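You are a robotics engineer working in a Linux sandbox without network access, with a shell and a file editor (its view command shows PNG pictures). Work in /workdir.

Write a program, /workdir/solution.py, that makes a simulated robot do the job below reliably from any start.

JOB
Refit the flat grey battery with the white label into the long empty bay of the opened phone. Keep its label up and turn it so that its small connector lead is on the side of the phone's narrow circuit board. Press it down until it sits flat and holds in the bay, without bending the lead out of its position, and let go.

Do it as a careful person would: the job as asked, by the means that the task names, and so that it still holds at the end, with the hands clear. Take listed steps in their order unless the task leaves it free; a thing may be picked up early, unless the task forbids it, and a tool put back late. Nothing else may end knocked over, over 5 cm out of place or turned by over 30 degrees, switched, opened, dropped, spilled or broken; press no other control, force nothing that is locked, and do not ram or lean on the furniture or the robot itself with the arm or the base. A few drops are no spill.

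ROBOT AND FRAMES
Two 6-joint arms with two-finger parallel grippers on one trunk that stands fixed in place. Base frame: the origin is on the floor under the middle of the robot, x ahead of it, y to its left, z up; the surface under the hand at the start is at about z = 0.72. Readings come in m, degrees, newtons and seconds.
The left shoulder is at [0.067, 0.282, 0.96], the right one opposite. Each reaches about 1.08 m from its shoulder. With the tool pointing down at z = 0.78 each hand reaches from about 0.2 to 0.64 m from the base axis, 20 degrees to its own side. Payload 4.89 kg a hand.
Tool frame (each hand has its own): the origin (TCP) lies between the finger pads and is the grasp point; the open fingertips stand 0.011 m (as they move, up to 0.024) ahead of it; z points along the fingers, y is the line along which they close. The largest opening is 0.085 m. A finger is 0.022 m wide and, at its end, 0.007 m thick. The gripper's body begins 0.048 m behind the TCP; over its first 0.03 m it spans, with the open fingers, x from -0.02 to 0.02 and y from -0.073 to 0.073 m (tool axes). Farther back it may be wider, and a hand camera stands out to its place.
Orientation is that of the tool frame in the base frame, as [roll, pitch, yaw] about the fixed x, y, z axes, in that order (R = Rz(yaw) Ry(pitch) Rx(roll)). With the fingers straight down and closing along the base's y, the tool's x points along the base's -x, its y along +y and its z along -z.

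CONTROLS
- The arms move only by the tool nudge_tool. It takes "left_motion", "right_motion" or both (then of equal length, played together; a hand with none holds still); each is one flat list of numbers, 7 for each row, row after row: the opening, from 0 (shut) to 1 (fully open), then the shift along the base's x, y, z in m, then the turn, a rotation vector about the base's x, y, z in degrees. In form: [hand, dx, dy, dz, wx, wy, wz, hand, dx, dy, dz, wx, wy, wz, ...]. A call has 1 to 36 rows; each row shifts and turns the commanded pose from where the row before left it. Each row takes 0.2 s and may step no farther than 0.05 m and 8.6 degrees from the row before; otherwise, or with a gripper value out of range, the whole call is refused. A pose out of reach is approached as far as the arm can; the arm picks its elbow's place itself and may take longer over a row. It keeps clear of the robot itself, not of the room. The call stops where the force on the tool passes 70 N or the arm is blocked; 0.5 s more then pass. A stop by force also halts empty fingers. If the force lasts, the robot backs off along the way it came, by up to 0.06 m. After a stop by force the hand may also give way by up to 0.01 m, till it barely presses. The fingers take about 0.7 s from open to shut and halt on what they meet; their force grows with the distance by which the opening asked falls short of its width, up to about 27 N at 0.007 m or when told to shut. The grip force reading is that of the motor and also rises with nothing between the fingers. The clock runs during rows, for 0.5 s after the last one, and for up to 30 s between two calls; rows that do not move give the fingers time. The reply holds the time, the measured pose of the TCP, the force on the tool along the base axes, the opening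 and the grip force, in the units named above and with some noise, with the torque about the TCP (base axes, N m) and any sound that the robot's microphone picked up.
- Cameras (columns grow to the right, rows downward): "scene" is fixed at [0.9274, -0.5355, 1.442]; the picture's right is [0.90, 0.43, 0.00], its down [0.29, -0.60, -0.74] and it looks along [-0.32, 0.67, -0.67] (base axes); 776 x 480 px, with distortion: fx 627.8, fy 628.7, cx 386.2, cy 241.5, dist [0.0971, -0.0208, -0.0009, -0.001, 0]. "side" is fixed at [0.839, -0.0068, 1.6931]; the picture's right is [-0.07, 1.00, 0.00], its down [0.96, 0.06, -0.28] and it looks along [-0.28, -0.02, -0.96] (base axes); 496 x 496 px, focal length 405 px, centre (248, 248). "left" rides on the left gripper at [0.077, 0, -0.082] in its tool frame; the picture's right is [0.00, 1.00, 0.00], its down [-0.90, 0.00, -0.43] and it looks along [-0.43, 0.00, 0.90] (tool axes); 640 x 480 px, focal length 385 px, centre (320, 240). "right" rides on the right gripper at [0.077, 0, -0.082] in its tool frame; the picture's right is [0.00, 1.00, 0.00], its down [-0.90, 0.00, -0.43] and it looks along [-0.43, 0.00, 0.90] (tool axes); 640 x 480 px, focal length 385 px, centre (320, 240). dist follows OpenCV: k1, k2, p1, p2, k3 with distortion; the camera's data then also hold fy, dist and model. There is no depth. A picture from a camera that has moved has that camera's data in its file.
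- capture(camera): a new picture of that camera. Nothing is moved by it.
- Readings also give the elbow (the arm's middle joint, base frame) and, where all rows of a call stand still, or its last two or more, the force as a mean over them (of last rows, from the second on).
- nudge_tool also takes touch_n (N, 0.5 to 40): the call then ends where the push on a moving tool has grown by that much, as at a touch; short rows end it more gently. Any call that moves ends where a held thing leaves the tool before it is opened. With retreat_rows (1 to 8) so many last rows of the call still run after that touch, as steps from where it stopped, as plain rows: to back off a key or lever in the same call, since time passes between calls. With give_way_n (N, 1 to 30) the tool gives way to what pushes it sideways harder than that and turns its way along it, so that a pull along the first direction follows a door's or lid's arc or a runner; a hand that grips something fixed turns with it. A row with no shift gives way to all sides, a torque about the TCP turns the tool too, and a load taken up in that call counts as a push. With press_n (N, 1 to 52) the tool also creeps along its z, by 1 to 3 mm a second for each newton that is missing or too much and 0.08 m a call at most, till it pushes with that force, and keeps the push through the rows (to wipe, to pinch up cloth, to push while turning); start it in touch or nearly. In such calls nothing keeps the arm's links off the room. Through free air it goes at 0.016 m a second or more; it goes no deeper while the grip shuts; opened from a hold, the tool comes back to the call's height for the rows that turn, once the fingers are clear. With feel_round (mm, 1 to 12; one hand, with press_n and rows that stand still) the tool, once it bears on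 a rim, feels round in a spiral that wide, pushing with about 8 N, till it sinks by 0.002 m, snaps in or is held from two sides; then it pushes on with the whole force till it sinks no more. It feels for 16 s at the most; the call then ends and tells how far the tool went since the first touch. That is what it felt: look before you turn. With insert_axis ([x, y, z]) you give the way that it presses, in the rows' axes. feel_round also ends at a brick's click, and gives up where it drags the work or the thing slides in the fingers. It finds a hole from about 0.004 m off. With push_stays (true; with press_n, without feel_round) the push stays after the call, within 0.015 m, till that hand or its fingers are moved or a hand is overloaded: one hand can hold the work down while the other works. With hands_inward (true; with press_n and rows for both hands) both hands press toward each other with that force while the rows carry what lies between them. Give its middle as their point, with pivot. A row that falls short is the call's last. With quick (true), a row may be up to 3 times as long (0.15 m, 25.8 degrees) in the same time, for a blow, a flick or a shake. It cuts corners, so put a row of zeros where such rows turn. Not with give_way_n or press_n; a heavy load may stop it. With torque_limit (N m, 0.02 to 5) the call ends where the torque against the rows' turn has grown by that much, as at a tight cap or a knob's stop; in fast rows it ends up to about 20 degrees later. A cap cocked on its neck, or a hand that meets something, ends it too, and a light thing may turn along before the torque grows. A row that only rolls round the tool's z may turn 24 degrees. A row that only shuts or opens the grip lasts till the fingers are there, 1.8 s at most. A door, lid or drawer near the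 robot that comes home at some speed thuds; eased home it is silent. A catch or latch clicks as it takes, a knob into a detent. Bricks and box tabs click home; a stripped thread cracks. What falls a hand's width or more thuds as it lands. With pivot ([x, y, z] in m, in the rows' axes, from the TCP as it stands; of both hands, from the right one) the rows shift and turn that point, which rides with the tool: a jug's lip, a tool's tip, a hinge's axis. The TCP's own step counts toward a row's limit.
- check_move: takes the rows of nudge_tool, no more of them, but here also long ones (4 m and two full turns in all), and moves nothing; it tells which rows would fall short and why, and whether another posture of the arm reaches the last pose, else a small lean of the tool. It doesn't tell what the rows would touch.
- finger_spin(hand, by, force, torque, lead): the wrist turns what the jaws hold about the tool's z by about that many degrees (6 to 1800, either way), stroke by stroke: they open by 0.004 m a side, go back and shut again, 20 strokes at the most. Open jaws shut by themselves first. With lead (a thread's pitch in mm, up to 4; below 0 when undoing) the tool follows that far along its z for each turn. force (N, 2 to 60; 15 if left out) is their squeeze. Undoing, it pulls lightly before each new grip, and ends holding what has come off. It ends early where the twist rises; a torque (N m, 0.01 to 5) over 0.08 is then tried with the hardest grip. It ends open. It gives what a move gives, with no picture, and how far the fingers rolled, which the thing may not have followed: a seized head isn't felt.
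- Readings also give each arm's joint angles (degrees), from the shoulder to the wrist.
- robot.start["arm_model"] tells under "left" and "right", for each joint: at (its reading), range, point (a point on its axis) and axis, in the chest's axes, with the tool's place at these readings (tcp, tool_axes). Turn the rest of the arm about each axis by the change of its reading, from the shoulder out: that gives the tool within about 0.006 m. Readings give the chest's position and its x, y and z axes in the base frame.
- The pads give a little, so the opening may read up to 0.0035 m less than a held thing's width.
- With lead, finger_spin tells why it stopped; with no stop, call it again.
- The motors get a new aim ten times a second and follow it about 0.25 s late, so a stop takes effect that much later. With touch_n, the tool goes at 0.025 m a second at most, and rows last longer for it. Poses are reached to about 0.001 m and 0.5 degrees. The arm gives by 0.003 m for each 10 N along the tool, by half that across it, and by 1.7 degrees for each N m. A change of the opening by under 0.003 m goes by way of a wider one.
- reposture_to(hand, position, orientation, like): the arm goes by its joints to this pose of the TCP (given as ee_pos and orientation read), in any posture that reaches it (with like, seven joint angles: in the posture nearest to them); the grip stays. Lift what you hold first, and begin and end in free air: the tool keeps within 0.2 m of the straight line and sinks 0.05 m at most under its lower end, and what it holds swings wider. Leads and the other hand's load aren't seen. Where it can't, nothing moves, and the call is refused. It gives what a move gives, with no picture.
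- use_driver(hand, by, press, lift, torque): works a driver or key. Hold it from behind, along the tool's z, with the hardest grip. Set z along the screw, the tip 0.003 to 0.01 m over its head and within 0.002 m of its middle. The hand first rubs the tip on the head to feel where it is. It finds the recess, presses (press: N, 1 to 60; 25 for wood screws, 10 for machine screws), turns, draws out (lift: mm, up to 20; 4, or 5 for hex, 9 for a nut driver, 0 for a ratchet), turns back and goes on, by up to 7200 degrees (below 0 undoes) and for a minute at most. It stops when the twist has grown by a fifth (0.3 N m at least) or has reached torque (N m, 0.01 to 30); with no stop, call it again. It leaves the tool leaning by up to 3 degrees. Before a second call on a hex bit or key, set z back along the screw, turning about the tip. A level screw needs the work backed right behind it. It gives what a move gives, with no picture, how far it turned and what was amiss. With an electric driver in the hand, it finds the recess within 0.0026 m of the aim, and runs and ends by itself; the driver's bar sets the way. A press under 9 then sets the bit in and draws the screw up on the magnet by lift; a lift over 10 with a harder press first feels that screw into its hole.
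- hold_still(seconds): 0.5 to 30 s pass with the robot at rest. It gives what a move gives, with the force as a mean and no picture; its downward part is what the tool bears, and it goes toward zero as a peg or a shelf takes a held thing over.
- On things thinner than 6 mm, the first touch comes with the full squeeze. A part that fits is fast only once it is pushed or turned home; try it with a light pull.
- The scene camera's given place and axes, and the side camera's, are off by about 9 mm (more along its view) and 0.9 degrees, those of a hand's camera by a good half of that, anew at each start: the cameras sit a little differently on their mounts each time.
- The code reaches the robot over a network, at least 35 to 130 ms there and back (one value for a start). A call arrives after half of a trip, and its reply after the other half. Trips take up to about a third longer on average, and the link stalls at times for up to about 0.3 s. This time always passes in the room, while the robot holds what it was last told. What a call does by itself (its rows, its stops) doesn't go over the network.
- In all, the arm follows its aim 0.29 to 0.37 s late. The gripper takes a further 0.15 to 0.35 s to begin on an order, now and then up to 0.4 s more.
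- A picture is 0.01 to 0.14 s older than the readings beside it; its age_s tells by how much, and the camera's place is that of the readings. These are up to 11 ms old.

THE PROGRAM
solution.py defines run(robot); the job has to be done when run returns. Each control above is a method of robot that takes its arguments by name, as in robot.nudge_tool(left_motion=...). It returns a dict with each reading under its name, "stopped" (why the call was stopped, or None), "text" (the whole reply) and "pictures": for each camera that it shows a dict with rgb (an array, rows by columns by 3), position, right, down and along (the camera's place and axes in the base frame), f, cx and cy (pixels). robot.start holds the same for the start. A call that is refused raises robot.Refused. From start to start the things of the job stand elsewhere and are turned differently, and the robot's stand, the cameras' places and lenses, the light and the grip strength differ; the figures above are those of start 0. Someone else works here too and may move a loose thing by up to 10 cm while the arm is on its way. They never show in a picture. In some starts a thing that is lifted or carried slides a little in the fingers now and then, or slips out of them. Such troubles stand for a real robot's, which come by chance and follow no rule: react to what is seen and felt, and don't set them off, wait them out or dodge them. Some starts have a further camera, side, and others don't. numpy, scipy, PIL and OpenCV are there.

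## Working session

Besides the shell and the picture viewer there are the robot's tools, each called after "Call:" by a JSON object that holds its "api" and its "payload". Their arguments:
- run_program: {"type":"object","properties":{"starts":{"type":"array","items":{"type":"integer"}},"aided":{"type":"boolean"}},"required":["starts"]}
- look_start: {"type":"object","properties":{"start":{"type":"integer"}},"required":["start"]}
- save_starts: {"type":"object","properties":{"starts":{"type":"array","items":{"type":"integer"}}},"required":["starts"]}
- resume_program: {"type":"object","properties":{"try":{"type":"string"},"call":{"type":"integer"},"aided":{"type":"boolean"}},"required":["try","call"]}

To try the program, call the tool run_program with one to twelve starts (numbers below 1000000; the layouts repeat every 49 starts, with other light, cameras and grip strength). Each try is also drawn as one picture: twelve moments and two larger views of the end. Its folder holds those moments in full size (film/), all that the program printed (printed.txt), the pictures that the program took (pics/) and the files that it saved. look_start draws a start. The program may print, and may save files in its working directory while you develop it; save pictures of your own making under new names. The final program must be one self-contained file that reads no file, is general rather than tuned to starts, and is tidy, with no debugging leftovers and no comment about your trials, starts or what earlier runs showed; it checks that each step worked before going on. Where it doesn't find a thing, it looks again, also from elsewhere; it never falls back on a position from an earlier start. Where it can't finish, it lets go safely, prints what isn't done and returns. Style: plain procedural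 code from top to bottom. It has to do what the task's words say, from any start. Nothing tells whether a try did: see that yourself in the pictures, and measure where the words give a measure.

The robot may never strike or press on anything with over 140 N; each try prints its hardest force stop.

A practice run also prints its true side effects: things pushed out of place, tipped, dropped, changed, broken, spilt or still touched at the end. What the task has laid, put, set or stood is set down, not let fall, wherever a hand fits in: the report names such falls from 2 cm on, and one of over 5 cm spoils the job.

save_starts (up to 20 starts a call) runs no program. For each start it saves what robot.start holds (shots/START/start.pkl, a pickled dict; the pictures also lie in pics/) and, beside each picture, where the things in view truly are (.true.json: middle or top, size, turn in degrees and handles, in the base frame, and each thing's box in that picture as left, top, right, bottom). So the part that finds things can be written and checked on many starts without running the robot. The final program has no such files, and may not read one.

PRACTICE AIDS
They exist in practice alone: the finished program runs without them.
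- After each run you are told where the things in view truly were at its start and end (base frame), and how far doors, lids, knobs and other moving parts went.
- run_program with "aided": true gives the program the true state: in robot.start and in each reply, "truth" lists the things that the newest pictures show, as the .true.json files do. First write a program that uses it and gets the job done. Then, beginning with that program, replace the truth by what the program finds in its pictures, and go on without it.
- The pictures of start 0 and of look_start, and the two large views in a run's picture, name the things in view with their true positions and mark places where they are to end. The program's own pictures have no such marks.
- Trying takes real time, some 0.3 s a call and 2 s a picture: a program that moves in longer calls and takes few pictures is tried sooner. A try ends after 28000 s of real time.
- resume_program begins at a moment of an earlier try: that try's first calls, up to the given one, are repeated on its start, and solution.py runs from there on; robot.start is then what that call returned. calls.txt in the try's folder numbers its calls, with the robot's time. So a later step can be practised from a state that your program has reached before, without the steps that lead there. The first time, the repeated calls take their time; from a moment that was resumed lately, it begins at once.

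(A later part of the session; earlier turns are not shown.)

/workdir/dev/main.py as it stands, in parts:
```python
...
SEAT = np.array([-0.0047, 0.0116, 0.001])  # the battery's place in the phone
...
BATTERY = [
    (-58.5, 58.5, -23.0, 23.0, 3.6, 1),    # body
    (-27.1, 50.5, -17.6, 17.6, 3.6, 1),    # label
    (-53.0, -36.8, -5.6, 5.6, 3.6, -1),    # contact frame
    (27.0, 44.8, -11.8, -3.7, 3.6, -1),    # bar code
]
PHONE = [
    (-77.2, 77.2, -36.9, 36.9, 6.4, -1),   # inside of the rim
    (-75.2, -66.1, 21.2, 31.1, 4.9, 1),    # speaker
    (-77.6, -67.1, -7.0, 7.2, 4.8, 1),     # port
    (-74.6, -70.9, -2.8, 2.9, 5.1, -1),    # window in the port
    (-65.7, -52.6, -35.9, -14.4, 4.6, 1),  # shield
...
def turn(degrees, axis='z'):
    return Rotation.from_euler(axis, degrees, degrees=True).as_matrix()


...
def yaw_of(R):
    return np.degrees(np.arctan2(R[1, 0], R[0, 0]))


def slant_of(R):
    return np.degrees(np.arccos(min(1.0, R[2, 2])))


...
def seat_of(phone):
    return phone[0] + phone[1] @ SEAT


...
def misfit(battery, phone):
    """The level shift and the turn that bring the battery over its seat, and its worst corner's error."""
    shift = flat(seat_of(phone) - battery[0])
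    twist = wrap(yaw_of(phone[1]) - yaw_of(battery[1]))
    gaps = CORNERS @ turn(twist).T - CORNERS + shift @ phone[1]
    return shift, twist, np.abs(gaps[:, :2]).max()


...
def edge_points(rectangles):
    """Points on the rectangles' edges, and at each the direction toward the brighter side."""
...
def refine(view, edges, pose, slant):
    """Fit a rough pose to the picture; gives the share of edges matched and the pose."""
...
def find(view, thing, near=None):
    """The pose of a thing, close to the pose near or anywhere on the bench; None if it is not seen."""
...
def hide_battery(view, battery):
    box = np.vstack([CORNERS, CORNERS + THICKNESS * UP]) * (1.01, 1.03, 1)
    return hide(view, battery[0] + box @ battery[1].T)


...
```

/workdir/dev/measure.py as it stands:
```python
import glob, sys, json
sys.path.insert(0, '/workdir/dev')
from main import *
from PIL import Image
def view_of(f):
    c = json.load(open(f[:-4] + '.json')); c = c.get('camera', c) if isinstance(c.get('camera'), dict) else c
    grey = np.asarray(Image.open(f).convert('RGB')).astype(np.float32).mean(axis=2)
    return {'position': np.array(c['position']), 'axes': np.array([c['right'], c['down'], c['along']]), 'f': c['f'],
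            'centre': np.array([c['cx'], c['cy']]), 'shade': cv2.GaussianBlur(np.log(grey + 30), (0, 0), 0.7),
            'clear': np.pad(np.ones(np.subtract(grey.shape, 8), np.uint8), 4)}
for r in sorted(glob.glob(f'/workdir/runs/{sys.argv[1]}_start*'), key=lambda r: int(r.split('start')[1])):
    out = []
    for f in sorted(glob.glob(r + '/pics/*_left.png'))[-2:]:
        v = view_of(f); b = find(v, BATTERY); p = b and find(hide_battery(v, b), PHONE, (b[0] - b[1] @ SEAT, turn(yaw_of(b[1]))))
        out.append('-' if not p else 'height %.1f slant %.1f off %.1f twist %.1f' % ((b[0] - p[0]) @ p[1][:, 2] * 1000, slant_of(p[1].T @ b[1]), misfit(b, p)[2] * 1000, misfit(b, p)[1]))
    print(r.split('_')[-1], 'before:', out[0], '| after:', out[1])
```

```bash
cd /workdir && cat solution.py
```

```text
"""Refit the battery into the opened phone, with the left arm and its hand camera.

The battery is freed of any small part that lies on it and brought to a free patch of the bench.
There it is gripped across its width, carried low to the phone, lined up with the bay by eye,
let go and pressed home with the shut fingertips. If it slips on the way, the job goes on from
where it is seen to lie.
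Poses are pairs of a position and a rotation matrix in the base frame.
"""
import cv2
import numpy as np
from scipy.optimize import least_squares
from scipy.spatial.transform import Rotation

TABLE = 0.72
UP = np.array([0.0, 0.0, 1.0])

# Sizes in m. A thing's origin is the middle of its underside. The battery lies right in the
# phone when their axes agree: the lead and the circuit board are then both on the -y side.
LENGTH, WIDTH, THICKNESS = 0.117, 0.0465, 0.0036
RIM = 0.007
SEAT = np.array([-0.0047, 0.0116, 0.001])  # the battery's place in the phone
LEAD = np.array([-0.027, -0.033, 0.0036])  # the lead's place on the battery
CORNERS = np.array([(-1, -1, 0), (1, -1, 0), (1, 1, 0), (-1, 1, 0)]) * (LENGTH / 2, WIDTH / 2, 0)

# Rectangles that show on each thing, in mm: x from, x to, y from, y to, height, and
# 1 if brighter or -1 if darker than what surrounds them.
BATTERY = [
    (-58.5, 58.5, -23.0, 23.0, 3.6, 1),    # body
    (-27.1, 50.5, -17.6, 17.6, 3.6, 1),    # label
    (-53.0, -36.8, -5.6, 5.6, 3.6, -1),    # contact frame
    (27.0, 44.8, -11.8, -3.7, 3.6, -1),    # bar code
]
PHONE = [
    (-77.2, 77.2, -36.9, 36.9, 6.4, -1),   # inside of the rim
    (-75.2, -66.1, 21.2, 31.1, 4.9, 1),    # speaker
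    (-77.6, -67.1, -7.0, 7.2, 4.8, 1),     # port
    (-74.6, -70.9, -2.8, 2.9, 5.1, -1),    # window in the port
    (-65.7, -52.6, -35.9, -14.4, 4.6, 1),  # shield
    (-31.9, -28.5, -26.6, -20.3, 3.5, 1),  # socket for the lead
    (-21.9, -0.5, -34.7, -16.3, 4.4, 1),   # chips
    (0.9, 12.5, -34.9, -16.0, 4.5, 1),
    (13.6, 31.8, -34.7, -16.3, 4.4, 1),
    (36.2, 39.0, -31.1, -18.9, 3.2, 1),    # connectors
    (40.9, 43.7, -31.1, -18.9, 3.2, 1),
    (45.7, 48.5, -31.1, -18.9, 3.2, 1),
    (61.2, 72.7, -31.6, -20.5, 5.1, 1),    # camera bracket
    (62.3, 72.6, -7.2, 11.2, 4.9, 1),      # antenna plate
]
FOUND = 0.5  # share of a thing's visible edges that must be matched, lengthwise and crosswise

TRAVEL = 0.015  # height of the carried battery over the bench
SLOPE = 29      # degrees at which a loose part slides off the battery

# Openings of the fingers in m.
WIDE, ASTRIDE, HOLDING, SHUT = 0.085, 0.056, 0.039, 0.0

# Places of the TCP, with the tool's tilt in degrees, from which the bench is searched.
LOOKOUTS = [((0.63, 0.02, 0.96), 0), ((0.72, 0.02, 0.92), 15), ((0.70, 0.11, 0.95), 15),
            ((0.70, -0.06, 0.95), 15), ((0.56, 0.10, 0.95), 0), ((0.78, 0.03, 0.93), 25)]
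ATTEMPTS = 20


class Setback(Exception):
    """A step did not work; the job is taken up again with a new look at the bench."""


# ---------------------------------------------------------------- geometry

def turn(degrees, axis='z'):
    return Rotation.from_euler(axis, degrees, degrees=True).as_matrix()


def wrap(degrees):
    return (degrees + 180) % 360 - 180


def yaw_of(R):
    return np.degrees(np.arctan2(R[1, 0], R[0, 0]))


def slant_of(R):
    return np.degrees(np.arccos(min(1.0, R[2, 2])))


def flat(vector):
    return vector * (1, 1, 0)


def tool_axes(heading, tilt):
    """Fingers down and leaning by tilt toward heading, with the camera behind them."""
    return turn(heading) @ turn(-tilt, 'y') @ np.diag([-1.0, 1.0, -1.0])


def finger_length(opening):
    """How far the fingertips stand ahead of the TCP; they swing forward as they shut."""
    return np.sqrt(0.0575 ** 2 - (opening / 2 - 0.0055) ** 2) - 0.033


def fingertip(R, opening):
    """From the TCP to the lowest part of the fingertips, which is their rear edge when the tool leans."""
    return R @ (0.011 if R[2, 0] < -0.05 else 0.0, 0.0, finger_length(opening))


def covers(pose, half_length, half_width, points):
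    local = np.abs((points - pose[0]) @ pose[1])
    return (local[..., 0] < half_length) & (local[..., 1] < half_width)


def seat_of(phone):
    return phone[0] + phone[1] @ SEAT


def heading_at(phone):
    """Along the phone, away from the robot."""
    return (yaw_of(phone[1]) + 90) % 180 - 90


def misfit(battery, phone):
    """The level shift and the turn that bring the battery over its seat, and its worst corner's error."""
    shift = flat(seat_of(phone) - battery[0])
    twist = wrap(yaw_of(phone[1]) - yaw_of(battery[1]))
    gaps = CORNERS @ turn(twist).T - CORNERS + shift @ phone[1]
    return shift, twist, np.abs(gaps[:, :2]).max()


def lies_near_bay(battery, phone):
    """Whether the battery lies on the phone so that a short slide brings it into the bay."""
    shift, twist, _ = misfit(battery, phone)
    return abs(shift @ phone[1][:, 0]) < 0.045 and abs(twist) < 25 and covers(phone, 0.08, 0.04, battery[0])


def lies_in_bay(battery, phone):
    error = misfit(battery, phone)[2]
    height = (battery[0] - phone[0]) @ phone[1][:, 2]
    is_down = height < 0.0032 and slant_of(phone[1].T @ battery[1]) < 1.0
    return error < (0.0025 if is_down else 0.0012)


# ---------------------------------------------------------------- seeing

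def project(view, points):
    q = (points - view['position']) @ view['axes'].T
    return q[..., :2] / np.maximum(q[..., 2:], 1e-3) * view['f'] + view['centre']


def sample(image, pixels):
    pixels = pixels.astype(np.float32)
    return cv2.remap(image, pixels[..., 0], pixels[..., 1], cv2.INTER_LINEAR)


def edge_points(rectangles):
    """Points on the rectangles' edges, and at each the direction toward the brighter side."""
    points, normals = [], []
    for x0, x1, y0, y1, z, sign in rectangles:
        corners = np.array([(x0, y0, z), (x1, y0, z), (x1, y1, z), (x0, y1, z)])
        for a, b in zip(corners, np.roll(corners, -1, axis=0)):
            length = np.linalg.norm(b - a)
            for share in np.linspace(0.15, 0.85, int(2 + 2 * np.sqrt(length))):
                points.append((a + share * (b - a)) / 1000)
                normals.append(sign * np.cross(UP, b - a) / length)
    return np.array(points), np.array(normals)


def slopes_from_above(view, origin, cells, step):
    """The brightness gradient on a level square grid, and which of its cells the picture shows."""
    ticks = (np.arange(2 * cells) - 0.5) * step / 2
    x, y = np.meshgrid(ticks, ticks)
    pixels = project(view, origin + np.dstack([x, y, np.zeros_like(x)]))
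    shade = cv2.GaussianBlur(sample(view['shade'], pixels), (0, 0), 1.5)
    shown = cv2.erode(sample(view['clear'], pixels), np.ones((9, 9), np.uint8))
    slopes = np.dstack(np.gradient(shade)[::-1]) * shown[..., None]
    return cv2.resize(slopes, (cells, cells), interpolation=cv2.INTER_AREA), shown[::2, ::2] > 0


def rough_poses(view, edges, middle, radius, yaws, step=0.002):
    """The best few level poses for a thing, by matching the directions of its edges."""
    points, normals = edges
    pad = int(np.linalg.norm(points, axis=1).max() / step) + 2
    cells = 2 * (int(radius / step) + pad) + 1
    matches = []
    for z in middle[2] + np.array([-0.008, 0.0, 0.008]):
        origin = np.r_[middle[:2] - cells // 2 * step, z]
        slopes, _ = slopes_from_above(view, origin + points[:, 2].mean() * UP, cells, step)
        directions = slopes / np.sqrt((slopes ** 2).sum(axis=2, keepdims=True) + 0.02 ** 2)
        for yaw in yaws:
            level = turn(yaw)[:2].T
            columns, rows = np.rint(points @ level / step).astype(int).T + pad
            template = np.zeros((2 * pad + 1, 2 * pad + 1, 2), np.float32)
            np.add.at(template, (rows, columns), normals @ level)
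            _, score, _, at = cv2.minMaxLoc(cv2.matchTemplate(directions, template, cv2.TM_CCORR))
            matches.append((score, origin + np.r_[np.add(at, pad) * step, 0], yaw))
    kept = []
    for _, p, yaw in sorted(matches, key=lambda match: -match[0]):
        if len(kept) < 8 and all(np.linalg.norm(p - q) > 0.007 or abs(wrap(yaw - w)) > 10 for q, w in kept):
            kept.append((p, yaw))
    return [(p, turn(yaw)) for p, yaw in kept]


def match_edges(view, points, normals, reach):
    """Search reach mm to both sides of each edge point for the edge in the picture.

    Gives the points' pixels, the search directions, the distances to the edges in pixels
    (nan where there is none) and which points are in plain sight.
    """
    pixels = project(view, points)
    along = project(view, points + 0.001 * np.cross(normals, UP)) - pixels
    across = along[:, ::-1] * (1, -1) / np.linalg.norm(along, axis=1, keepdims=True)
    per_mm = ((project(view, points + 0.001 * normals) - pixels) * across).sum(axis=1)
    across *= np.sign(per_mm)[:, None]
    shares = np.linspace(-1, 1, 33)
    steps = shares * reach * np.maximum(np.abs(per_mm), 1.5)[:, None]
    line = pixels[:, None] + steps[..., None] * across[:, None]
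    rise = sample(view['shade'], line + across[:, None]) - sample(view['shade'], line - across[:, None])
    best = np.argmax(np.sqrt(np.maximum(rise, 0)) * (1 - 0.5 * shares ** 2), axis=1)[:, None]
    peak = np.take_along_axis(rise, best, axis=1)
    near = np.abs(steps - np.take_along_axis(steps, best, axis=1)) < 2
    weights = np.maximum(rise - 0.6 * peak, 0) * near + 1e-9
    distances = (weights * steps).sum(axis=1) / weights.sum(axis=1)
    in_sight = sample(view['clear'], pixels[:, None])[:, 0] > 0
    is_edge = ((peak > 0.05) & (np.abs(shares[best]) < 1))[:, 0]
    return pixels, across, np.where(is_edge & in_sight, distances, np.nan), in_sight


def refine(view, edges, pose, slant):
    """Fit a rough pose to the picture; gives the share of edges matched and the pose."""
    points, normals = edges

    def posed(x):
        return pose[0] + x[:3] / 1000, Rotation.from_rotvec(x[3:], degrees=True).as_matrix() @ pose[1]

    def errors(x, points, targets, across, scale):
        p, R = posed(x)
        misses = ((project(view, p + points @ R.T) - targets) * across).sum(axis=1) / scale
        return np.r_[0.6 * np.sign(misses) * np.sqrt(np.log1p(misses ** 2)), x[2] / 8, x[3:5] / slant]

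    x = np.zeros(6)
    for reach in (3.5, 2.5, 2.0, 1.5, 1.5, 1.5):
        p, R = posed(x)
        pixels, across, distances, in_sight = match_edges(view, p + points @ R.T, normals @ R.T, reach)
        use = np.isfinite(distances)
        if use.sum() < 30:
            return 0.0, pose
        targets = pixels[use] + distances[use, None] * across[use]
        x = least_squares(errors, x, args=(points[use], targets, across[use], reach / 2), max_nfev=8).x
    matched = np.abs(np.nan_to_num(distances, nan=9)) < 1.2
    groups = normals[:, 0] == 0, normals[:, 1] == 0
    return min(matched[g].sum() / max(in_sight[g].sum(), 0.35 * g.sum()) for g in groups), posed(x)


def find(view, thing, near=None):
    """The pose of a thing, close to the pose near or anywhere on the bench; None if it is not seen."""
    edges = edge_points(thing)
    if near is None:
        ahead = view['axes'][2]
        middle = view['position'] + ahead * (TABLE - view['position'][2]) / ahead[2]
        poses = rough_poses(view, edges, middle, 0.25, np.arange(0, 360, 4))
    else:
        poses = [near] + rough_poses(view, edges, near[0], 0.03, yaw_of(near[1]) + np.arange(-15, 16, 3))
    slant = 4.0 if thing is BATTERY else 0.7
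    score, pose = max((refine(view, edges, pose, slant) for pose in poses), key=lambda fit: fit[0])
    return pose if score > FOUND else None


def hide(view, points):
    """The view with the outline of some points marked as hidden."""
    outline = cv2.convexHull(project(view, points).astype(np.int32))
    return dict(view, clear=cv2.fillConvexPoly(view['clear'].copy(), outline, 0))


def hide_battery(view, battery):
    box = np.vstack([CORNERS, CORNERS + THICKNESS * UP]) * (1.01, 1.03, 1)
    return hide(view, battery[0] + box @ battery[1].T)


def table_grid(view, xs, ys):
    """Points on the table, their brightness and whether the picture shows them; rows run along x."""
    x, y = np.meshgrid(xs, ys)
    points = np.dstack([x, y, np.full_like(x, TABLE)])
    pixels = project(view, points)
    shade = sample(cv2.GaussianBlur(view['shade'], (0, 0), 1.0), pixels)
    return points, shade, sample(view['clear'], pixels) > 0


def free_lane(view, battery, phone):
    """The y of a lane to the phone, midway between the things that lie on either side of it."""
    seat = seat_of(phone)
    ys = seat[1] + np.arange(-0.16, 0.16, 0.002)
    points, shade, shown = table_grid(view, seat[0] + np.arange(-0.07, 0.02, 0.002), ys)
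    beside = shown & ~covers(phone, 0.09, 0.047, points) & ~covers(battery, 0.07, 0.045, points)
    surface = np.percentile(shade[beside], 70)
    taken = ys[(beside & (np.abs(shade - surface) > 0.6)).sum(axis=1) > 3]
    right = taken[taken < phone[0][1]].max(initial=ys[0])
    left = taken[taken > phone[0][1]].min(initial=ys[-1])
    room = min(0.08, (left - right) / 2)
    return min(max(seat[1], right + room), left - room)


def free_spot(view, battery, lane, step=0.002):
    """The point of the lane with most plain bench round it, counting less to the sides, where the hand leans."""
    xs = view['position'][0] + np.arange(-0.1, 0.3, step)
    points, shade, shown = table_grid(view, xs, lane + np.arange(-70, 71) * step / 0.7)
    plain = shown & ((np.hypot(*np.gradient(shade)) < 0.05) | covers(battery, 0.075, 0.055, points))
    room = cv2.distanceTransform(plain.astype(np.uint8), cv2.DIST_L2, 5)[70] * step
    if room.max() < 0.05:
        return None
    return np.array([xs[room > room.max() - 0.004].mean(), lane, TABLE])


def look(arm):
    """A picture from the settled hand, with the camera's place corrected and the fingers marked as hidden."""
    note(arm, arm['robot'].hold_still(seconds=0.5))
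    picture = arm['robot'].capture(camera='left')['pictures']['left']
    axes = np.array([picture['right'], picture['down'], picture['along']])
    grey = picture['rgb'].astype(np.float32).mean(axis=2)
    view = {'position': picture['position'] + arm['lens'] @ axes, 'axes': axes, 'f': picture['f'],
            'centre': np.array([picture['cx'], picture['cy']]),
            'shade': cv2.GaussianBlur(np.log(grey + 30), (0, 0), 0.7),
            'clear': np.pad(np.ones(np.subtract(grey.shape, 8), np.uint8), 4)}
    opening = arm['reply']['left_opening']
    end = finger_length(opening)
    finger = np.array([(x, opening / 2 + y, end - z) for x in (-0.011, 0.011)
                       for y, z in ((0, 0), (0.008, 0), (0, 0.06), (0.035, 0.05))])
    for side in (1, -1):
        view = hide(view, arm['p'] + (finger * (1, side, 1)) @ arm['R'].T)
    return view


def calibrate(arm, sightings):
    """Correct the camera's place on its mount from (view, pose) pairs of one thing lying on the table.

    All sightings must agree on one place at the table's height. Gives the corrected last pose.
< truncated lines 332-353 >
...:
    """Both poses from one picture, so that the camera's errors cancel between them."""
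    view, battery = look_for_battery(arm, battery)
    phone = find(hide_battery(view, battery), PHONE, phone)
    if phone is None:
        raise Setback('the phone is not where it should be')
    return battery, phone


# ---------------------------------------------------------------- moving

def note(arm, reply):
    arm['p'] = np.array(reply['left_ee_pos'])
    arm['R'] = Rotation.from_euler('xyz', reply['left_orientation'], degrees=True).as_matrix()
    arm['reply'] = reply


def rows_to(arm, p, R, step):
    shift = p - arm['p']
    rotation = Rotation.from_matrix(R @ arm['R'].T).as_rotvec(degrees=True)
    count = int(np.clip(np.ceil(max(np.linalg.norm(shift) / step, np.linalg.norm(rotation) / 6)), 1, 32))
    return [float(v) for v in (arm['opening'] / WIDE, *shift / count, *rotation / count)] * count


def move(arm, p, R=None, step=0.025, **options):
    """Go straight to a pose of the TCP. With touch_n, tells whether something was touched on the way."""
    rows = rows_to(arm, np.asarray(p), arm['R'] if R is None else R, step)
    if 'press_n' in options:
        rows = [rows[0], 0, 0, 0, 0, 0, 0] * 4 + rows  # the push builds up before the hand sets off
    note(arm, arm['robot'].nudge_tool(left_motion=rows, **options))
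    stopped = arm['reply']['stopped'] or ''
    if 'left the tool' in stopped:
        if arm['opening'] == HOLDING:
            raise Setback('the battery slipped out of the fingers')
    elif stopped and 'touch_n' not in options:
        raise Setback('the arm was stopped: ' + stopped)
    return bool(stopped)


def set_fingers(arm, opening):
    arm['opening'] = opening
    move(arm, arm['p'])


def rise(arm, height):
    move(arm, arm['p'] + height * UP, step=0.01)


def tips_to(arm, point, R, opening):
    arm['opening'] = opening
    move(arm, point - fingertip(R, opening), R)


def tips(arm):
    return arm['p'] + fingertip(arm['R'], arm['opening'])


def touch_down(arm, depth):
    """Sink until the fingertips meet something; gives its height."""
    if not move(arm, arm['p'] - depth * UP, step=0.001, touch_n=2.5):
        raise Setback('the fingertips met nothing')
    return tips(arm)[2]


def slide(arm, point, way, R, twist=0.0):
    """Press lightly on a point of the battery with the shut fingertips, and shift and turn it."""
    tips_to(arm, flat(point) + (TABLE + 0.022) * UP, R, SHUT)
    touch_down(arm, 0.026)
    R = turn(twist) @ R
    step = max(0.002, np.linalg.norm(way) / 14)
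    move(arm, tips(arm) + flat(way) - fingertip(R, SHUT), R, step, press_n=4)
    rise(arm, 0.015)


def tilt_to_reach(arm, point, heading, least):
    """The smallest tilt with which the fingertips reach a little past a point."""
    for tilt in sorted({least, 12, 14, 16, 18, 20, 22, 24}):
        R = tool_axes(heading, tilt)
        rows = rows_to(arm, point + (0.02, 0, 0.02) - fingertip(R, WIDTH), R, 0.05)
        if 'fall short' not in arm['robot'].check_move(left_motion=rows)['text']:
            return tilt
    return 26


def axes_at(arm, point, phone):
    """The tool's axes for work at a point of the phone."""
    return tool_axes(heading_at(phone), tilt_to_reach(arm, point, heading_at(phone), least=12))


def hold_offset(arm, battery):
    return arm['R'].T @ (battery[0] - arm['p']), arm['R'].T @ battery[1]


def held_pose(arm, offset):
    return arm['p'] + arm['R'] @ offset[0], arm['R'] @ offset[1]


def carry(arm, offset, point, yaw, height, step=0.02, **options):
    """Bring the held battery over a point and turn it to yaw, at a height above its resting place."""
    R = turn(wrap(yaw - yaw_of(held_pose(arm, offset)[1]))) @ arm['R']
    return move(arm, flat(point - R @ offset[0]) + (arm['rest'][2] + height) * UP, R, step, **options)


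def let_go(arm):
    """Set down what is held on its resting place, and lift the hand clear."""
    if arm['opening'] == HOLDING:
        if arm['reply']['left_opening'] > HOLDING + 0.004:
            x, y, z = arm['rest']
            rise(arm, max(0.0, z + TRAVEL - arm['p'][2]))
            move(arm, (arm['p'][0], y, arm['p'][2]))
            move(arm, (x, y, arm['p'][2]))
            move(arm, (x, y, z + 0.001), step=0.001, touch_n=2.5)
        set_fingers(arm, ASTRIDE)
    rise(arm, np.clip(0.96 - arm['p'][2], 0.0, 0.06))


# ---------------------------------------------------------------- the steps of the job

def survey(arm):
    """Find the battery, the phone and a free spot in line with it, from as many lookouts as it takes."""
    views, battery, phone = [], None, None
    for place, tilt in LOOKOUTS:
        move(arm, place, tool_axes(0, tilt), step=0.035)
        if arm['opening'] != WIDE:
            set_fingers(arm, WIDE)
        view = look(arm)
        views.append(view)
        battery = find(view, BATTERY) or battery
        if tilt > 0:
            seen = find(hide_battery(view, battery) if battery else view, PHONE)
            if seen:
                phone, phone_view = seen, view
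        if battery and phone:
            lane = free_lane(phone_view, battery, phone)
            for view in views:
                spot = free_spot(view, battery, lane)
                if spot is not None:
                    return battery, phone, spot
    missing = 'the battery' if battery is None else 'the phone' if phone is None else 'a free spot'
    raise Setback(missing + ' was not found')


def place_to_pick(battery, phone, spot):
    """The free spot; but a battery that needs no more turning is taken wherever the lane is clear of the phone."""
    if abs(misfit(battery, phone)[1]) > 15:
        return spot
    ahead = turn(heading_at(phone))[:, 0]
    room = ((phone[0] - spot) @ ahead - 0.148) / ahead[0]
    return spot + (max(0.0, min(battery[0][0] - spot[0], room)), 0, 0)


def slide_to(arm, battery, spot):
    """Slide the battery to where the hand has room round it; gives the last view and its pose in it."""
    R = tool_axes(0, tilt_to_reach(arm, battery[0], 0, least=0))
    for _ in range(4):
        tips_to(arm, flat(battery[0]) + (TABLE + 0.06) * UP, R, SHUT)
        view, battery = look_for_battery(arm, battery)
        way = flat(spot - battery[0])
        if np.linalg.norm(way) < 0.015 and slant_of(battery[1]) < 2:
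            return view, battery
        lengthwise = battery[1][:, 0]
        slide(arm, battery[0] + lengthwise * np.clip(way @ lengthwise, -0.04, 0.04), way, R)
        battery = spot, turn(yaw_of(battery[1]))
    raise Setback('the battery did not slide')


def pick_up(arm, sighting, heading, tilt):
    """Grip the battery across its middle and lift it a little; gives its pose in the tool's frame."""
    battery = sighting[1]

    def straddle(height):
        along = heading + (yaw_of(battery[1]) - heading + 90) % 180 - 90
        point = flat(battery[0]) + turn(along) @ (-0.004, 0, TABLE + height)
        tips_to(arm, point, tool_axes(along, tilt), ASTRIDE)

    straddle(0.05)
    view, battery = look_for_battery(arm, battery)
    if not arm['calibrated']:
        battery = calibrate(arm, [sighting, (view, battery)])
    straddle(0.02)
    _, battery = look_for_battery(arm, battery)
    straddle(0.01)
    touch_down(arm, 0.016)
    rise(arm, 0.0012)  # the fingertips swing down as they shut
    set_fingers(arm, HOLDING)
    arm['rest'] = arm['p']
    if abs(arm['reply']['left_opening'] - 0.0475) > 0.0013:
        arm['calibrated'] = False
        raise Setback('the fingers did not get a good hold')
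    arm['calibrated'] = True
    offset = hold_offset(arm, battery)
    rise(arm, TRAVEL)
    _, battery = look_for_battery(arm, held_pose(arm, offset))
    if battery[0][2] < TABLE + 0.01 or slant_of(battery[1]) > 4:
        raise Setback('the battery did not come up level')
    return hold_offset(arm, battery)


def shed_loose_parts(arm, battery, spot):
    """Tip the battery over the place where it lay and put it down on the spot; gives its pose there.

    A thin bright part on the bright battery hardly shows in a picture, and must not be carried off.
    """
    if arm['found'] is None:
        # Drawn out lengthwise first, the battery does not spin a part that leans on it.
        _, battery = slide_to(arm, battery, battery[0] + 0.02 * battery[1][:, 0])
        arm['found'] = battery[0]
    found = arm['found']
    way = flat(spot - found)
    way *= 0.032 / max(0.032, np.linalg.norm(way))
    sighting = slide_to(arm, battery, found + way)
    yaw = yaw_of(sighting[1][1])
    heading = (yaw + 45) % 180 - 45
    ahead, left, _ = turn(heading).T
    offset = pick_up(arm, sighting, heading, tilt=10)
    carry(arm, offset, found + way / 2, yaw, TRAVEL)
    p, R = arm['p'], arm['R']
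    end = held_pose(arm, offset)[0] + ahead * LENGTH / 2
    tipping = Rotation.from_rotvec(left * SLOPE, degrees=True).as_matrix()
    move(arm, flat(end) + (TABLE + 0.003) * UP + tipping @ (p - end), tipping @ R, step=0.002)
    arm['shed'] = True
    move(arm, p, R, step=0.004)
    carry(arm, offset, spot, yaw, TRAVEL)
    arm['rest'] = flat(arm['p']) + arm['rest'][2] * UP
    let_go(arm)
    return spot, turn(yaw)


def lay_in(arm, offset, phone, lane):
    """Carry the battery low to the bay, line it up just over the rim and let go."""
    for point in (arm['p'][0], lane, 0), (seat_of(phone)[0] - 0.04, lane, 0), seat_of(phone):
        carry(arm, offset, point, yaw_of(phone[1]), TRAVEL)
    is_low = False
    for tries in range(10):
        battery, phone = look_at_bay(arm, held_pose(arm, offset), phone)
        offset = hold_offset(arm, battery)
        error = misfit(battery, phone)[2]
        if slant_of(phone[1].T @ battery[1]) > 5:
            raise Setback('the battery has tipped in the fingers')
        if is_low and error < 0.0009 + 0.0001 * tries:
            set_fingers(arm, ASTRIDE - 0.002)
            rise(arm, 0.015)
            return (seat_of(phone), phone[1]), phone
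        is_low = error < 0.006
        carry(arm, offset, seat_of(phone), yaw_of(phone[1]), RIM + 0.005 if is_low else TRAVEL)
        if is_low and carry(arm, offset, seat_of(phone), yaw_of(phone[1]), RIM + 0.001, 0.002, touch_n=2.5):
            rise(arm, 0.0016)
    raise Setback('the battery could not be lined up with the bay')


def bring_to_bay(arm, battery, phone, spot):
    """Take the battery from the bench and lay it into the bay; gives both poses."""
    tilt = tilt_to_reach(arm, seat_of(phone), heading_at(phone), least=12)
    sighting = slide_to(arm, battery, place_to_pick(battery, phone, spot))
    yaw = yaw_of(sighting[1][1])
    heading = wrap(yaw - yaw_of(phone[1]) + heading_at(phone))
    if abs(heading) > 135:
        offset = pick_up(arm, sighting, wrap(heading + 180), tilt)
        carry(arm, offset, spot, yaw - np.sign(heading) * 90, TRAVEL)
        raise Setback('the wrist cannot turn the battery round in one go')
    return lay_in(arm, pick_up(arm, sighting, heading, tilt), phone, spot[1])


def ease_in(arm, battery, phone):
    """Look whether the battery lies in the bay; if not, slide its ends into line and then slide it in."""
    R = axes_at(arm, seat_of(phone), phone)
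    ends = np.array([(0.035, 0, 0), (-0.035, 0, 0)])
    for _ in range(15):
        tips_to(arm, flat(battery[0]) + (TABLE + 0.028) * UP, R, ASTRIDE)
        battery, phone = look_at_bay(arm, battery, phone)
        if lies_in_bay(battery, phone):
            return battery, phone
        if not lies_near_bay(battery, phone):
            break
        arm['jostled'] = True
        shift, twist, _ = misfit(battery, phone)
        lengthwise, crosswise, _ = phone[1].T
        points = battery[0] + ends @ battery[1].T
        gaps = (seat_of(phone) - points) @ crosswise
        worst = np.argmax(np.abs(gaps))
        if abs(gaps[worst]) < min(0.002, abs(shift @ lengthwise)):
            point, way = battery[0], shift
        elif gaps[0] * gaps[1] > 0 and np.abs(gaps).min() > 0.004:
            point, way = battery[0], crosswise * gaps.mean()
        else:
            point, way = points[worst], crosswise * gaps[worst]
        slide(arm, point, way, axes_at(arm, point, phone), twist)
        battery = battery[0] + way, battery[1]
    raise Setback('the battery does not lie in the bay')


def press_home(arm, battery, phone):
    """Press on the battery's middle until it snaps in, and feel that it stays down."""
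    tips_to(arm, flat(battery[0]) + (TABLE + 0.016) * UP, arm['R'], SHUT)
    before = touch_down(arm, 0.018)
    for force in (20, 30):
        move(arm, arm['p'] - 0.025 * UP, step=0.001, touch_n=force)
        arm['seated'] = 'snap' in arm['reply']['text']
        if arm['seated']:
            break
    rise(arm, 0.005)
    arm['seated'] |= before - touch_down(arm, 0.012) > 0.0008
    rise(arm, 0.015)
    if not arm['seated']:
        raise Setback('the battery did not snap in')


def smooth_lead(arm, battery, phone):
    """Lay the lead flat with a light touch, in case a slip or a slide has lifted it."""
    point = battery[0] + battery[1] @ LEAD
    tips_to(arm, flat(point) + (TABLE + 0.02) * UP, axes_at(arm, point, phone), SHUT)
    touch_down(arm, 0.02)
    rise(arm, 0.015)


def check_seated(arm, battery, phone):
    tips_to(arm, flat(battery[0]) + (TABLE + 0.028) * UP, arm['R'], ASTRIDE)
    battery, phone = look_at_bay(arm, battery, phone)
    if misfit(battery, phone)[2] > 0.003 or slant_of(phone[1].T @ battery[1]) > 1.5:
        arm['seated'] = False
        raise Setback('the battery does not sit flat in the bay')


def run(robot):
    arm = {'robot': robot, 'opening': WIDE, 'lens': np.zeros(3), 'found': None,
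           'calibrated': False, 'shed': False, 'jostled': False, 'seated': False}
    note(arm, robot.nudge_tool(right_motion=[1, -0.025, 0, 0, 0, 0, 0] * 4))  # the idle hand makes room
    done = False
    for _ in range(ATTEMPTS):
        try:
            let_go(arm)
            battery, phone, spot = survey(arm)
            if not lies_near_bay(battery, phone):
                if not arm['shed']:
                    battery = shed_loose_parts(arm, battery, spot)
                battery, phone = bring_to_bay(arm, battery, phone, spot)
            battery, phone = ease_in(arm, battery, phone)
            if not arm['seated']:
                press_home(arm, battery, phone)
            if arm['jostled']:
                smooth_lead(arm, battery, phone)
            check_seated(arm, battery, phone)
            done = True
            break
        except (Setback, robot.Refused) as trouble:
            print('Setback:', trouble)
            arm['jostled'] |= arm['opening'] == HOLDING
    for _ in range(2):
        try:
            let_go(arm)
            move(arm, LOOKOUTS[1][0], tool_axes(0, 10))
            break
        except (Setback, robot.Refused) as trouble:
            print('Setback:', trouble)
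    print('Done: the battery sits in the bay.' if done else 'Not done: the battery is not seated in the bay.')
```

View /workdir/runs/036_start10154/film.png

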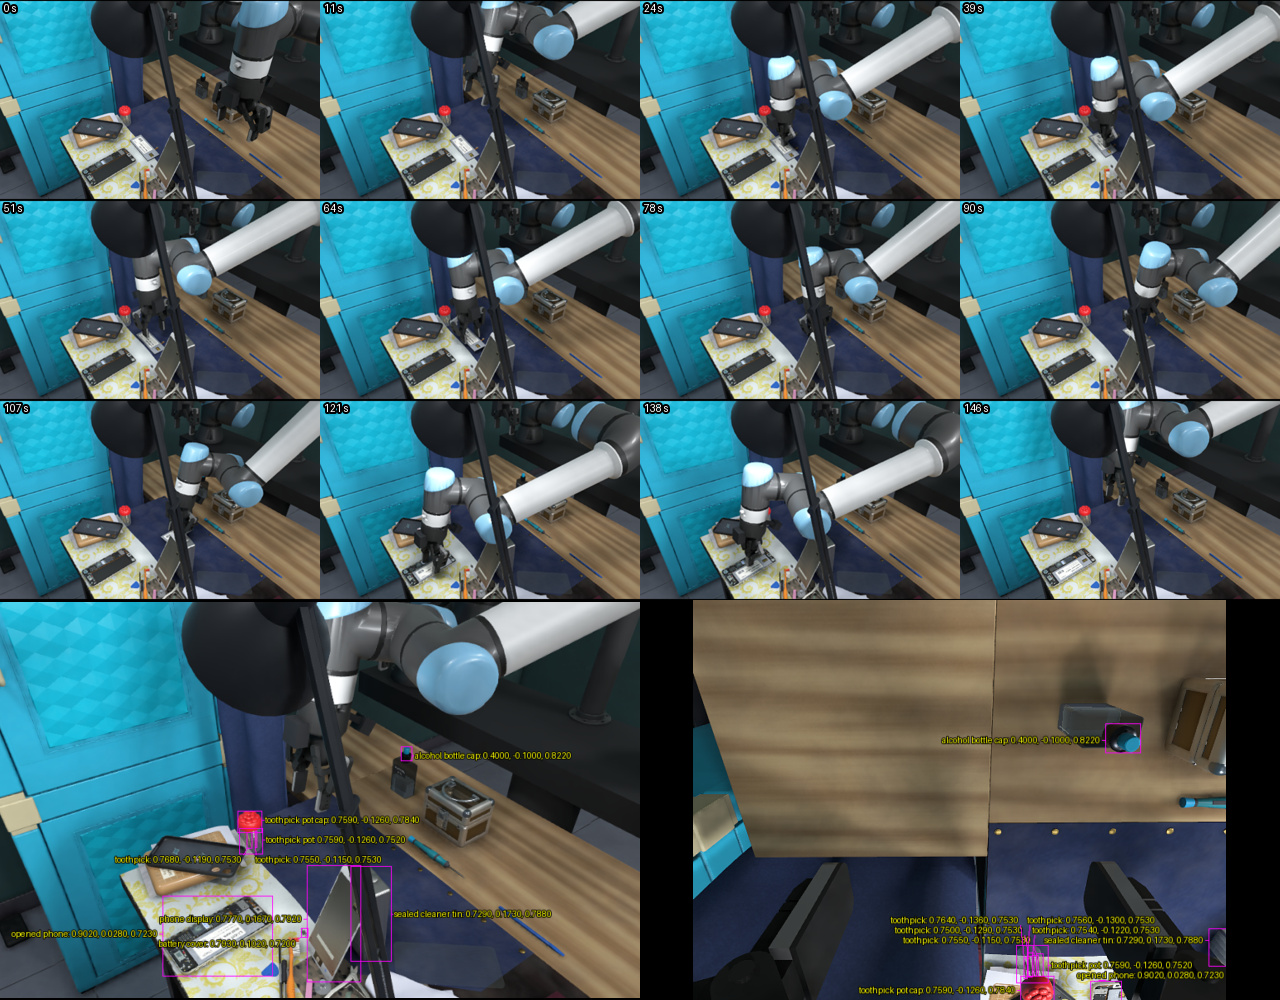

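```bash
cd /workdir && tail -16 runs/036_start10154/calls.txt | cut -c1-220; cat > /tmp/chk.py <<'E'
import sys, glob
sys.argv=['x','none']
exec(open('/workdir/dev/measure.py').read())
r='/workdir/runs/036_start10154'
for f in sorted(glob.glob(r+'/pics/*_left.png'))[-2:]:
    v=view_of(f); b=find(v,BATTERY)
    p=find(hide_battery(v,b),PHONE,(b[0]-b[1]@SEAT,turn(yaw_of(b[1]))))
    print(f, 'batt slant %.1f phone slant %.1f'%(slant_of(b[1]),slant_of(p[1])), 'scores', refine(v,edge_points(BATTERY),b,4.0)[0], refine(hide_battery(v,b),edge_points(PHONE),p,0.7)[0])
    s,b2=refine(v,edge_points(BATTERY),(seat_of(p),p[1]),4.0)
    print('  from seat: score %.2f slant %.1f height %.1f off %.1f'%(s,slant_of(p[1].T@b2[1]),(b2[0]-p[0])@p[1][:,2]*1000,misfit(b2,p)[2]*1000))
E
python /tmp/chk.py
```

```text
85 121.7 s nudge_tool
86 121.8 s check_move
87 123.4 s nudge_tool
88 124.5 s hold_still
89 124.5 s capture
90 126.8 s nudge_tool
91 130.3 s nudge_tool
92 133.7 s nudge_tool
93 134.6 s nudge_tool
94 136.7 s nudge_tool
95 137.8 s nudge_tool
96 139.2 s nudge_tool
97 140.3 s hold_still
98 140.3 s capture
99 143.0 s nudge_tool
100 145.5 s nudge_tool
/workdir/runs/036_start10154/pics/107_left.png batt slant 4.3 phone slant 0.4 scores 0.7419354838709677 0.6576576576576577
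  from seat: score 0.91 slant 0.2 height 2.6 off 0.7
/workdir/runs/036_start10154/pics/118_left.png batt slant 4.4 phone slant 0.2 scores 0.7016129032258065 0.6851851851851852
  from seat: score 0.91 slant 0.2 height 1.5 off 0.7
```

View /workdir/runs/036_start10154/pics/118_left.png

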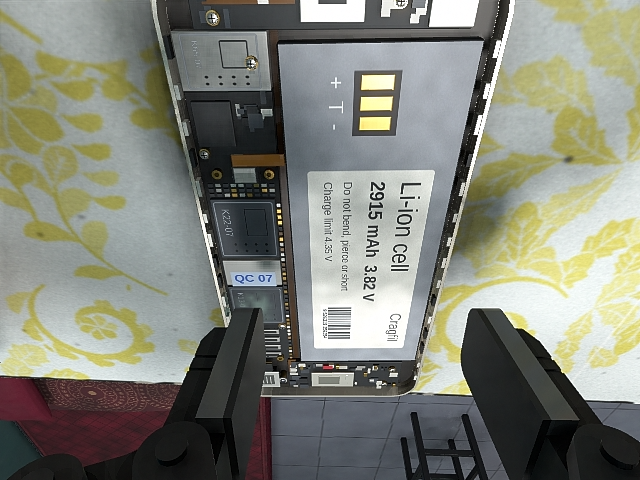

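```bash
cd /workdir && cat > /tmp/mont.py <<'E'
import glob, sys
from PIL import Image, ImageDraw
for s in (9802, 9852):
    fs = sorted(glob.glob(f'/workdir/runs/036_start{s}/pics/*_left.png'))[1:]
    fs = fs[:30]
    W,H=288,216
    m = Image.new('RGB',(W*6,H*((len(fs)+5)//6)))
    for i,f in enumerate(fs):
        im=Image.open(f).convert('RGB').resize((W,H),Image.LANCZOS)
        ImageDraw.Draw(im).text((4,4), f.split('/')[-1], fill=(255,0,0))
        m.paste(im,(i%6*W,i//6*H))
    m.save(f'/workdir/dev/seq{s}.png'); print(s,len(fs))
E
python /tmp/mont.py
```

```text
9802 29
9852 30
```

View /workdir/dev/seq9802.png

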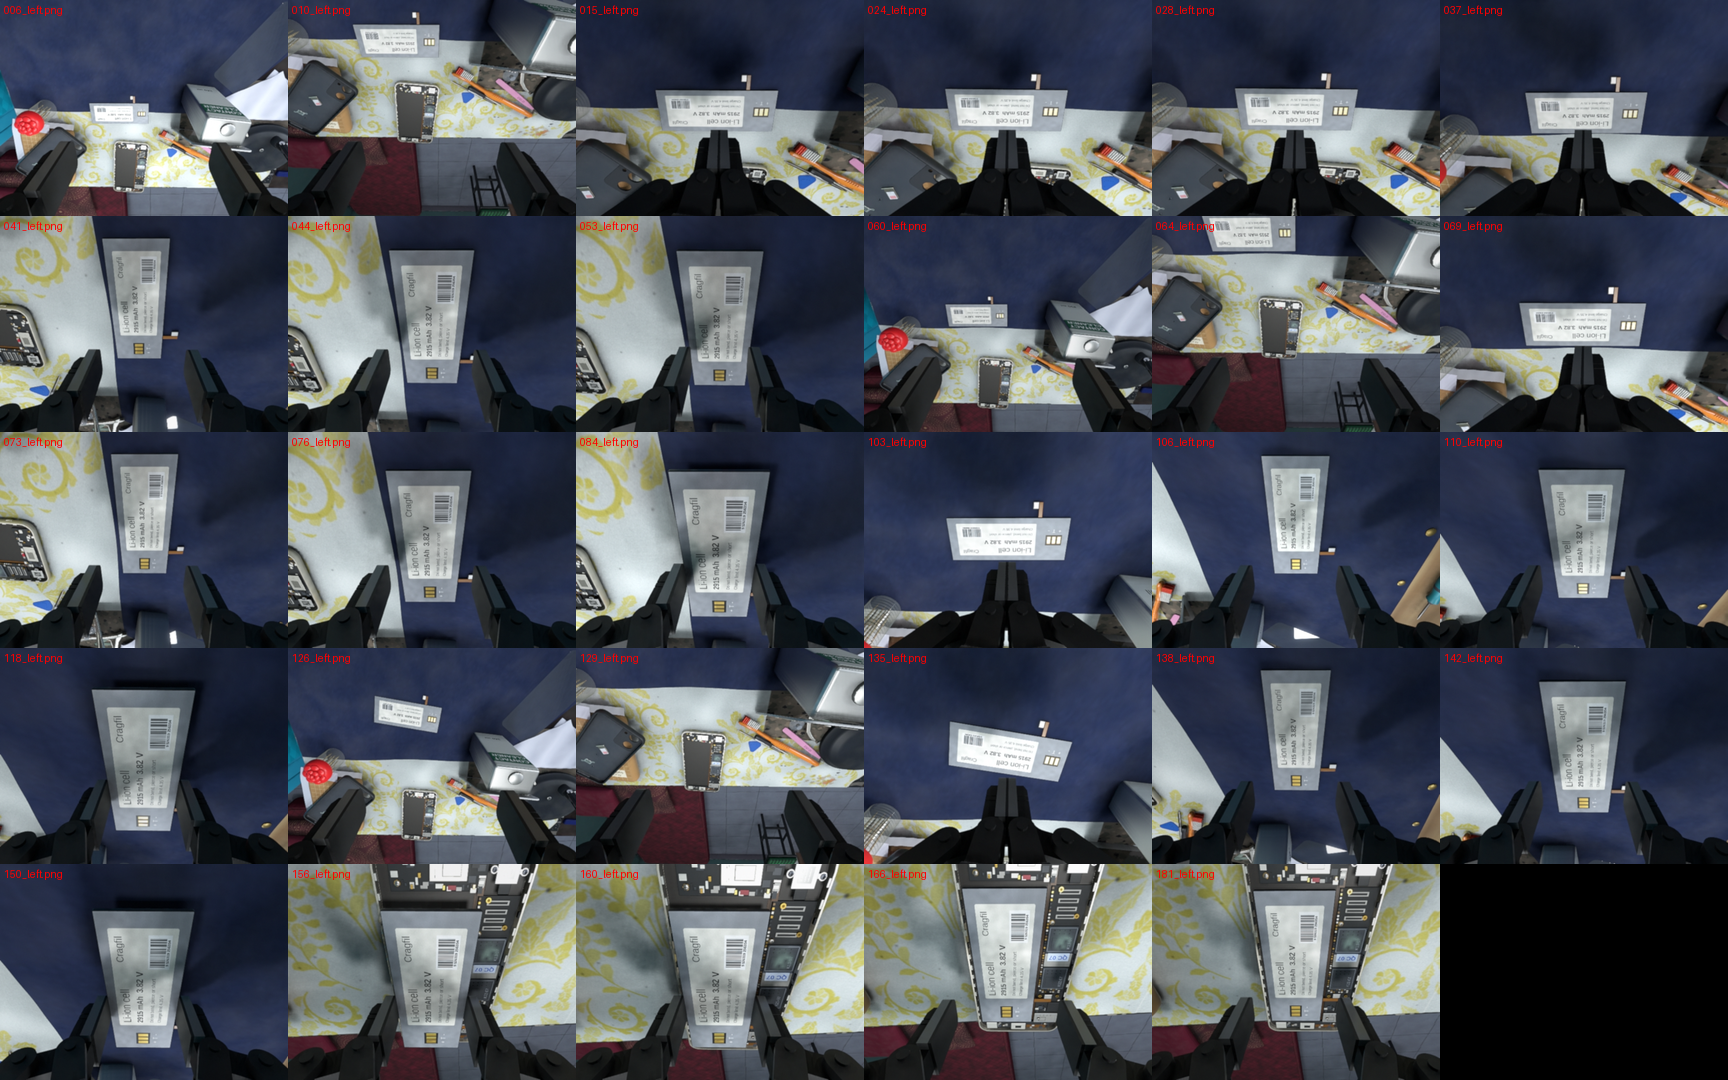

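View /workdir/dev/seq9852.png

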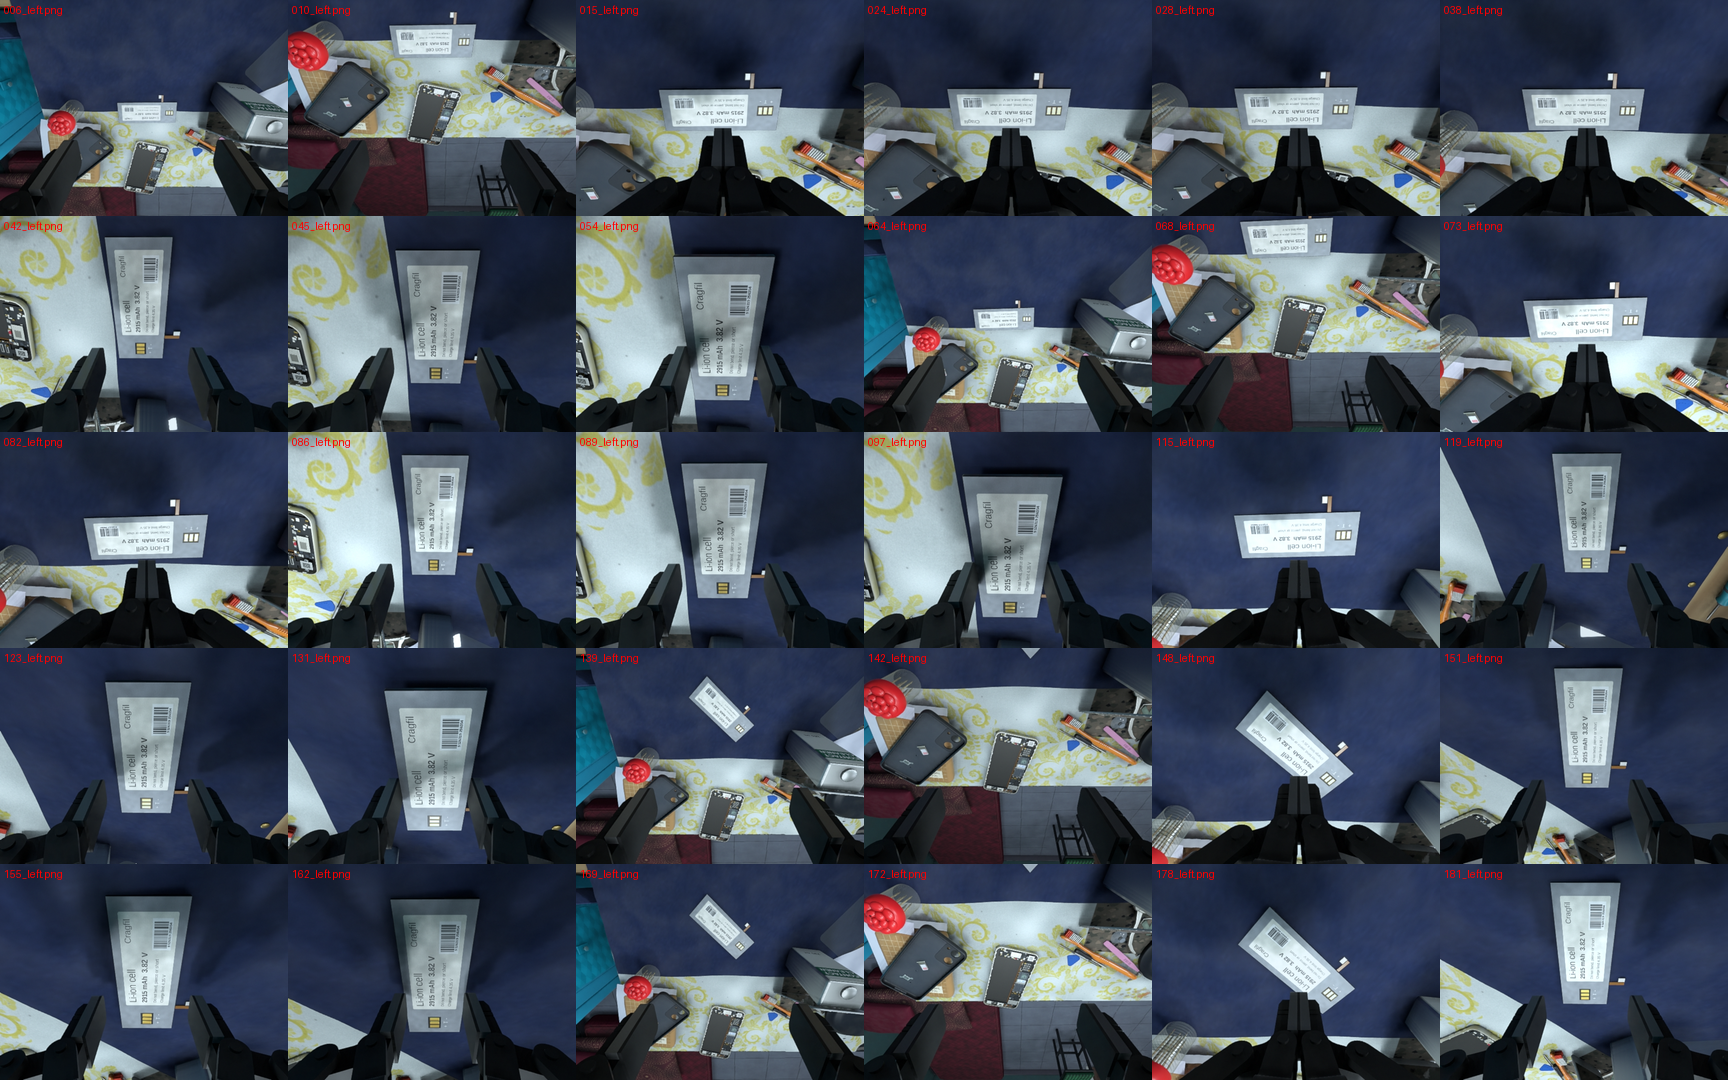

